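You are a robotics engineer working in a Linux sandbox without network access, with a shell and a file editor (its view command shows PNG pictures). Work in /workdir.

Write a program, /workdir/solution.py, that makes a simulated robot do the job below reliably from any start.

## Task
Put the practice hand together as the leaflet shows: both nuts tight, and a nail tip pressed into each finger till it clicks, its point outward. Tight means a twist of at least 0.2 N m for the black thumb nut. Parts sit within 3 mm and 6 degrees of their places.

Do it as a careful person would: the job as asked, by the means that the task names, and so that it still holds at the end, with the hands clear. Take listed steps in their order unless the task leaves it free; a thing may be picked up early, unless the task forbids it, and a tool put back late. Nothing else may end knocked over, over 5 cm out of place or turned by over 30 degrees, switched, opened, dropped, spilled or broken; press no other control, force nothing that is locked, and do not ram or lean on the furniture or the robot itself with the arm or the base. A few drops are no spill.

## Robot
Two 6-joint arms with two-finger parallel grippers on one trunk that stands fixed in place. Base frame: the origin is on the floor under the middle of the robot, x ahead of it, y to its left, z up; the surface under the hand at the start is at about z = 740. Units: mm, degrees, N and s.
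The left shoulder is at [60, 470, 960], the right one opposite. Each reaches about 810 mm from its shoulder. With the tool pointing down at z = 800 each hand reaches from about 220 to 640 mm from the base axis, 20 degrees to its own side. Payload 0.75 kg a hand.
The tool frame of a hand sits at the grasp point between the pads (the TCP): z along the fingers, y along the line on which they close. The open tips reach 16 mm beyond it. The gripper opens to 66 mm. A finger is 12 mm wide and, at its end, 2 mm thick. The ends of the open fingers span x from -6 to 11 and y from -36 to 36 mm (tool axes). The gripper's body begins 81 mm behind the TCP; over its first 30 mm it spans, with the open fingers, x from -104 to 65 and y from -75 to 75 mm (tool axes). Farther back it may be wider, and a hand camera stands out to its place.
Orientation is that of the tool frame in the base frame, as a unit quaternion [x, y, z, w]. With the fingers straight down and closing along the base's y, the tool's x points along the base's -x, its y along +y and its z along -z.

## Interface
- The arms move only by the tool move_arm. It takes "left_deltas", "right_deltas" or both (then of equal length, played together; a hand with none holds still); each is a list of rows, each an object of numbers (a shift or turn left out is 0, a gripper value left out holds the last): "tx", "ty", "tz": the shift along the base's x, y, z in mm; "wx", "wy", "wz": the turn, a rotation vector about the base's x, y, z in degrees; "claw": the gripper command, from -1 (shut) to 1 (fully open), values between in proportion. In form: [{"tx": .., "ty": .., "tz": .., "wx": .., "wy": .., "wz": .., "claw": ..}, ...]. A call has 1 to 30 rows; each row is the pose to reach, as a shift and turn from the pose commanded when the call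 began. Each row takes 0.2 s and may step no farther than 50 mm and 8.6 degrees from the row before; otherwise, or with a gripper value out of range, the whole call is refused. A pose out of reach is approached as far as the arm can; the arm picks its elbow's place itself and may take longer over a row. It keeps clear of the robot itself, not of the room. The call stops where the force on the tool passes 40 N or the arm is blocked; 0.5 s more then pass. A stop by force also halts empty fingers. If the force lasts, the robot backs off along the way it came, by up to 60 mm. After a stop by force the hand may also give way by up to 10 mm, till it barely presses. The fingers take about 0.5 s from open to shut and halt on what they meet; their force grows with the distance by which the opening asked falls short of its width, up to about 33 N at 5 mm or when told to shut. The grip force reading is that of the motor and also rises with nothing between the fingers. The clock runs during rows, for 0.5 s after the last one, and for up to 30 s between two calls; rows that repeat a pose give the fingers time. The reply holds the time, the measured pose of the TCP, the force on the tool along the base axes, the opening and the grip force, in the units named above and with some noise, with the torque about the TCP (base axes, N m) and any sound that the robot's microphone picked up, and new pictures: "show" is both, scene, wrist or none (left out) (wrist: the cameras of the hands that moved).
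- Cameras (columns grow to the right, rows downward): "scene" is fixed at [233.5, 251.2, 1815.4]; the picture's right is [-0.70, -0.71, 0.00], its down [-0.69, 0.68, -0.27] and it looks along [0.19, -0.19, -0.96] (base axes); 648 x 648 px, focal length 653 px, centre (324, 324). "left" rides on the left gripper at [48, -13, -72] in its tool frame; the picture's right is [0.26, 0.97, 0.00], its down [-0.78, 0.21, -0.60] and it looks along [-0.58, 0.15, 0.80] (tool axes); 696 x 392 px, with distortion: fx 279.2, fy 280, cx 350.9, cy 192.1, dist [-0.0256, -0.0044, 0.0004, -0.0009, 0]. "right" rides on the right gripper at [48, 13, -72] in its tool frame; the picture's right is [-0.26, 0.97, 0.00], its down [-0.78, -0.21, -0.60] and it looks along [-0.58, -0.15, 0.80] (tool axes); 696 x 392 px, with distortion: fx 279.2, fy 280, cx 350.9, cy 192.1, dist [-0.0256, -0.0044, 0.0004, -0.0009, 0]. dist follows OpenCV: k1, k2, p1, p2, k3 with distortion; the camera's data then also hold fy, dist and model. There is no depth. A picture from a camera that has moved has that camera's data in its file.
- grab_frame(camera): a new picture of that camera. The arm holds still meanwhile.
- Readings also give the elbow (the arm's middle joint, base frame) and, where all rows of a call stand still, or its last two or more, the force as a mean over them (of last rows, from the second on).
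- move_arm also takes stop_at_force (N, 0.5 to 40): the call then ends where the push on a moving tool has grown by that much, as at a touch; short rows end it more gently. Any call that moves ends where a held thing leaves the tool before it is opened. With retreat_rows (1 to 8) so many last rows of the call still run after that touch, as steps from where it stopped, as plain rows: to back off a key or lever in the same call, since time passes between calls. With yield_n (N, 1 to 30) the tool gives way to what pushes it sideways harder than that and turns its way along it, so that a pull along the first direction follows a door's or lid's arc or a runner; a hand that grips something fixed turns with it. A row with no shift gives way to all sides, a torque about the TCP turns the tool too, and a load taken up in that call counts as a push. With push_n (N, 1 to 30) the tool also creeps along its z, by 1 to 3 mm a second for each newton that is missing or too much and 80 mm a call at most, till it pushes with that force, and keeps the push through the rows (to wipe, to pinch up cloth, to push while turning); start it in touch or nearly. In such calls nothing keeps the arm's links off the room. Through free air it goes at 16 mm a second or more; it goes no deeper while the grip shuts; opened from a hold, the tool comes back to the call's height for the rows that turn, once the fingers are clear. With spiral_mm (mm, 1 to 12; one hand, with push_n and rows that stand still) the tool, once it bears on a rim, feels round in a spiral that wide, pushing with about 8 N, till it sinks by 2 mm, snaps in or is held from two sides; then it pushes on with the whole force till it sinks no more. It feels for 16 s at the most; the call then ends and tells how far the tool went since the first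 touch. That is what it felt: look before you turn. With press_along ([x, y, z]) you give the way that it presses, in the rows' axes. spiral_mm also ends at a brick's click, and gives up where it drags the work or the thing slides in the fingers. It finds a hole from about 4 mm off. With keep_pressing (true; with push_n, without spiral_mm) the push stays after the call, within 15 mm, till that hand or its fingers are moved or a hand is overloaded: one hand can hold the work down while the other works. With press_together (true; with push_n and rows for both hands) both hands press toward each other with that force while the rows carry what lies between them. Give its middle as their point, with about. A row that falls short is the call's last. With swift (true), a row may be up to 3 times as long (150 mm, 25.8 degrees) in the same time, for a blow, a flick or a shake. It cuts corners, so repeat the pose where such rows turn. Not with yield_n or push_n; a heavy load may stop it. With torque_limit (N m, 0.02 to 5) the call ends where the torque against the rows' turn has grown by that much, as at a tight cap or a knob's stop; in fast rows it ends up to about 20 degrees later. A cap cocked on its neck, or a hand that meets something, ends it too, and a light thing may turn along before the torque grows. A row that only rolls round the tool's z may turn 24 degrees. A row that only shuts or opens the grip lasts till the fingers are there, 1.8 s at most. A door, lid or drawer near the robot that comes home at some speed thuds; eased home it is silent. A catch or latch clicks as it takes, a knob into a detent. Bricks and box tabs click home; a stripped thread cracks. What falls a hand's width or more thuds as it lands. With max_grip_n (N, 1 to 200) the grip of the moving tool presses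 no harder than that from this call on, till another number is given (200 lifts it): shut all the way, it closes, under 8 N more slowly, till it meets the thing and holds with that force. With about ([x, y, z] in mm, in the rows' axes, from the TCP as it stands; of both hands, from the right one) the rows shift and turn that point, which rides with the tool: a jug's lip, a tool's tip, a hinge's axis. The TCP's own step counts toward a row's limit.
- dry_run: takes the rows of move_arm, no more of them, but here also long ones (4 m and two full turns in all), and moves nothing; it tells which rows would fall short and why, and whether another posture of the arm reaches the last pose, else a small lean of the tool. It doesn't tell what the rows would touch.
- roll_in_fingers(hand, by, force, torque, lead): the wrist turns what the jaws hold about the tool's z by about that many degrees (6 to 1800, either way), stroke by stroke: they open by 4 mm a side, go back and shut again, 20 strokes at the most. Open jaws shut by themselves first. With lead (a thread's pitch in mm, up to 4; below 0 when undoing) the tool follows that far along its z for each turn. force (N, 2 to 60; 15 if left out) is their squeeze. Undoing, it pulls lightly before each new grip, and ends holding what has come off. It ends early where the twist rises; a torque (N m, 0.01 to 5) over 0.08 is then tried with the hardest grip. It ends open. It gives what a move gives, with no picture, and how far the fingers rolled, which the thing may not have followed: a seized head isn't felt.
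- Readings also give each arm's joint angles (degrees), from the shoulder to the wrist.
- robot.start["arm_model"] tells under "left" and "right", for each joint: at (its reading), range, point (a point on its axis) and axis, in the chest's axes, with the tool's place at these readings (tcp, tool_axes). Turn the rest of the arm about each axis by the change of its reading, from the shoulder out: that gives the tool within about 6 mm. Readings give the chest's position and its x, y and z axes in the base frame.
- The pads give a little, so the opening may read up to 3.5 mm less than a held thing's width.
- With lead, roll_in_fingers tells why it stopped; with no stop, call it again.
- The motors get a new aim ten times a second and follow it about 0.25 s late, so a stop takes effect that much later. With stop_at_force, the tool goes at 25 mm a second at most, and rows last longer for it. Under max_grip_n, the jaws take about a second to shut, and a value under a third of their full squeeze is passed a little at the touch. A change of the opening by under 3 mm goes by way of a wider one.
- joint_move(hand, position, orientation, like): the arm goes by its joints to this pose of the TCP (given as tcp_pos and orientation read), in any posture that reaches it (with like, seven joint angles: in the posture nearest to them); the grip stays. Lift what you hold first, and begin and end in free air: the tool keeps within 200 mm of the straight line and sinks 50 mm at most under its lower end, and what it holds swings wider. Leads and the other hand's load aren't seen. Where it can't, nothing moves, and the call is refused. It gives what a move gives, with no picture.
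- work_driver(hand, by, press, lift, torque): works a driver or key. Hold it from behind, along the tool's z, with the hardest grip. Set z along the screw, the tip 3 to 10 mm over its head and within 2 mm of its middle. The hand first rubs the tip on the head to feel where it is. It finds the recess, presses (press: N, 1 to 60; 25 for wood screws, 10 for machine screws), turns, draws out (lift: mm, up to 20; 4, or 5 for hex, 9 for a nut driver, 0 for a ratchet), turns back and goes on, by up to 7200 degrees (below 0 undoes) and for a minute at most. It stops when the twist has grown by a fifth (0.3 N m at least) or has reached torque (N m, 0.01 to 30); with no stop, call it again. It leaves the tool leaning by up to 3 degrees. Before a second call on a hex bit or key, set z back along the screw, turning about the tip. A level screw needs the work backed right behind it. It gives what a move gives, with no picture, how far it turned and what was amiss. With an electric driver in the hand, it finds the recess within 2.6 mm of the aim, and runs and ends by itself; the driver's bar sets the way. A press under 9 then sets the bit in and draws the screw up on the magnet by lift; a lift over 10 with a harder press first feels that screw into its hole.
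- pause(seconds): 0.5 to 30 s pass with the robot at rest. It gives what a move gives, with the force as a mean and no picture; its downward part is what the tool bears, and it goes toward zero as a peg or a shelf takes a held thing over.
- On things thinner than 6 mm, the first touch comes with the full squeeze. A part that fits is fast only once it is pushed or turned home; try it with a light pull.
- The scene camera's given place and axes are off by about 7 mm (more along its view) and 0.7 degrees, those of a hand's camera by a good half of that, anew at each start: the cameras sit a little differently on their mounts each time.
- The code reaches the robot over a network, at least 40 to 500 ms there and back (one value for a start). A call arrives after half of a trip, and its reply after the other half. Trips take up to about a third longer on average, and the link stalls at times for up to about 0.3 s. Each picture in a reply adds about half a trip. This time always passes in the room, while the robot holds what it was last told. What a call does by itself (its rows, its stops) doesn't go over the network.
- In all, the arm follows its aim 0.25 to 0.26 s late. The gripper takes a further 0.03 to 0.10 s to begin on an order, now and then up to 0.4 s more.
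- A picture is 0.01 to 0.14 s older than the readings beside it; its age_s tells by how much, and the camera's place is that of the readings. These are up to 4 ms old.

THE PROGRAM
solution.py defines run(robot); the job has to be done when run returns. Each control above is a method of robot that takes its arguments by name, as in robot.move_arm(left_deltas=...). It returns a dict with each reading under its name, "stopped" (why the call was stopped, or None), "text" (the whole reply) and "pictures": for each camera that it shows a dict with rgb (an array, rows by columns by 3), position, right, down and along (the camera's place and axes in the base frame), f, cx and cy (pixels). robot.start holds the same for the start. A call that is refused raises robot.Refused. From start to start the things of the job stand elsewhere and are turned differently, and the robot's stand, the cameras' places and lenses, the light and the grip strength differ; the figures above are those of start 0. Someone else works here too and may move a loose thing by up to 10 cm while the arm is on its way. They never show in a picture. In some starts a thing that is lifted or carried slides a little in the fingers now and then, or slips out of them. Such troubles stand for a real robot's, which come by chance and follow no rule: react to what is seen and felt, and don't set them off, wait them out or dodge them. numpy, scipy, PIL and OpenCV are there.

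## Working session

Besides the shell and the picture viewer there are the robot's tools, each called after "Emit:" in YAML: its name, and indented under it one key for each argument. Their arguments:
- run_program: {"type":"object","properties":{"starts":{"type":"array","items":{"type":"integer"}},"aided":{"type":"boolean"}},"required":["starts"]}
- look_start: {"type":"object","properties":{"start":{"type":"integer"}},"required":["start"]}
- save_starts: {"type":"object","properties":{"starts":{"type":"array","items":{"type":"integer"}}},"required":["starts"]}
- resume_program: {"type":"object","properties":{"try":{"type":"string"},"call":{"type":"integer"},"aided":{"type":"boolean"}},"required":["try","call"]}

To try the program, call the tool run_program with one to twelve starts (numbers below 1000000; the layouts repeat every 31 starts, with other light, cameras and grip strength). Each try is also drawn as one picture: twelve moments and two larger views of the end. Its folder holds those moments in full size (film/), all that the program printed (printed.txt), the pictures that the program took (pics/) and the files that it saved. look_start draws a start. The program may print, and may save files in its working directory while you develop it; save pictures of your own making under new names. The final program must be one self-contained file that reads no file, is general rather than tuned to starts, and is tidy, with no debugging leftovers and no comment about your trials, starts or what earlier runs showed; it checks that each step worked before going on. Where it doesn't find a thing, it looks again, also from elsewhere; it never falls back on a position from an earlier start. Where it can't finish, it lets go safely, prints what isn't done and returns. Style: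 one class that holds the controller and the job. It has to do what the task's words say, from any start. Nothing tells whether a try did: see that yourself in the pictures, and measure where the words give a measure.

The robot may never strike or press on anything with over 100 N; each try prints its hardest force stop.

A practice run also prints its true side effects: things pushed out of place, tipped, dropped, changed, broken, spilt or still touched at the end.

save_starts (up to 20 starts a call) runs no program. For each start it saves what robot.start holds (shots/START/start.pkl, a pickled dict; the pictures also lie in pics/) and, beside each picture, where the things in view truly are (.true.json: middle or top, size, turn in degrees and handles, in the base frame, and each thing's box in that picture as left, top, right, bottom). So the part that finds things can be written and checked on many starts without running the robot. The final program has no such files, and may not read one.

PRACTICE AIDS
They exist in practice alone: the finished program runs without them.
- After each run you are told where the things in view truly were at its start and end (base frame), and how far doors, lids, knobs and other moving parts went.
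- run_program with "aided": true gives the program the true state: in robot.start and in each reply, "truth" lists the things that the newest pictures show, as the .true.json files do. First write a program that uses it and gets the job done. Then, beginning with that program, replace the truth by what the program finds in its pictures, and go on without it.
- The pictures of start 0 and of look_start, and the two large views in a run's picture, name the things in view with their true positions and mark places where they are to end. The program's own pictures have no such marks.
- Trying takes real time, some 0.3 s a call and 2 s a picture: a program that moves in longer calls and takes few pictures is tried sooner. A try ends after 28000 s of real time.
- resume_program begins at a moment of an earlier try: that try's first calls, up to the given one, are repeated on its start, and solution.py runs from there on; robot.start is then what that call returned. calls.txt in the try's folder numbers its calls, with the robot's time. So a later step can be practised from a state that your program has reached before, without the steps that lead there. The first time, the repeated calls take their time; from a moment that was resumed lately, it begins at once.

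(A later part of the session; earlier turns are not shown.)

View /workdir/v/a.png

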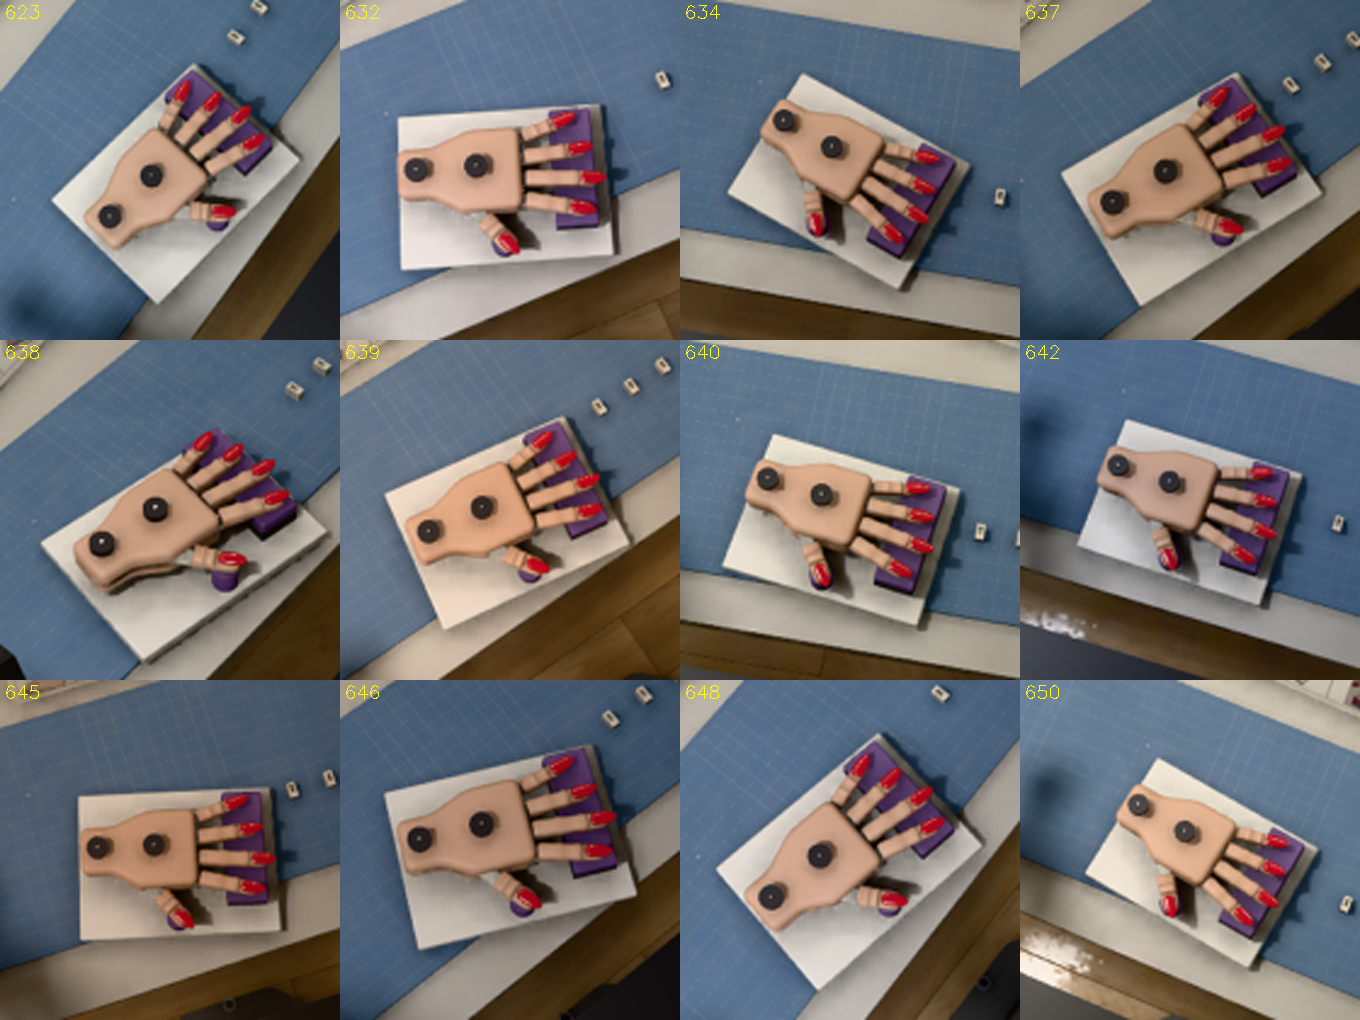

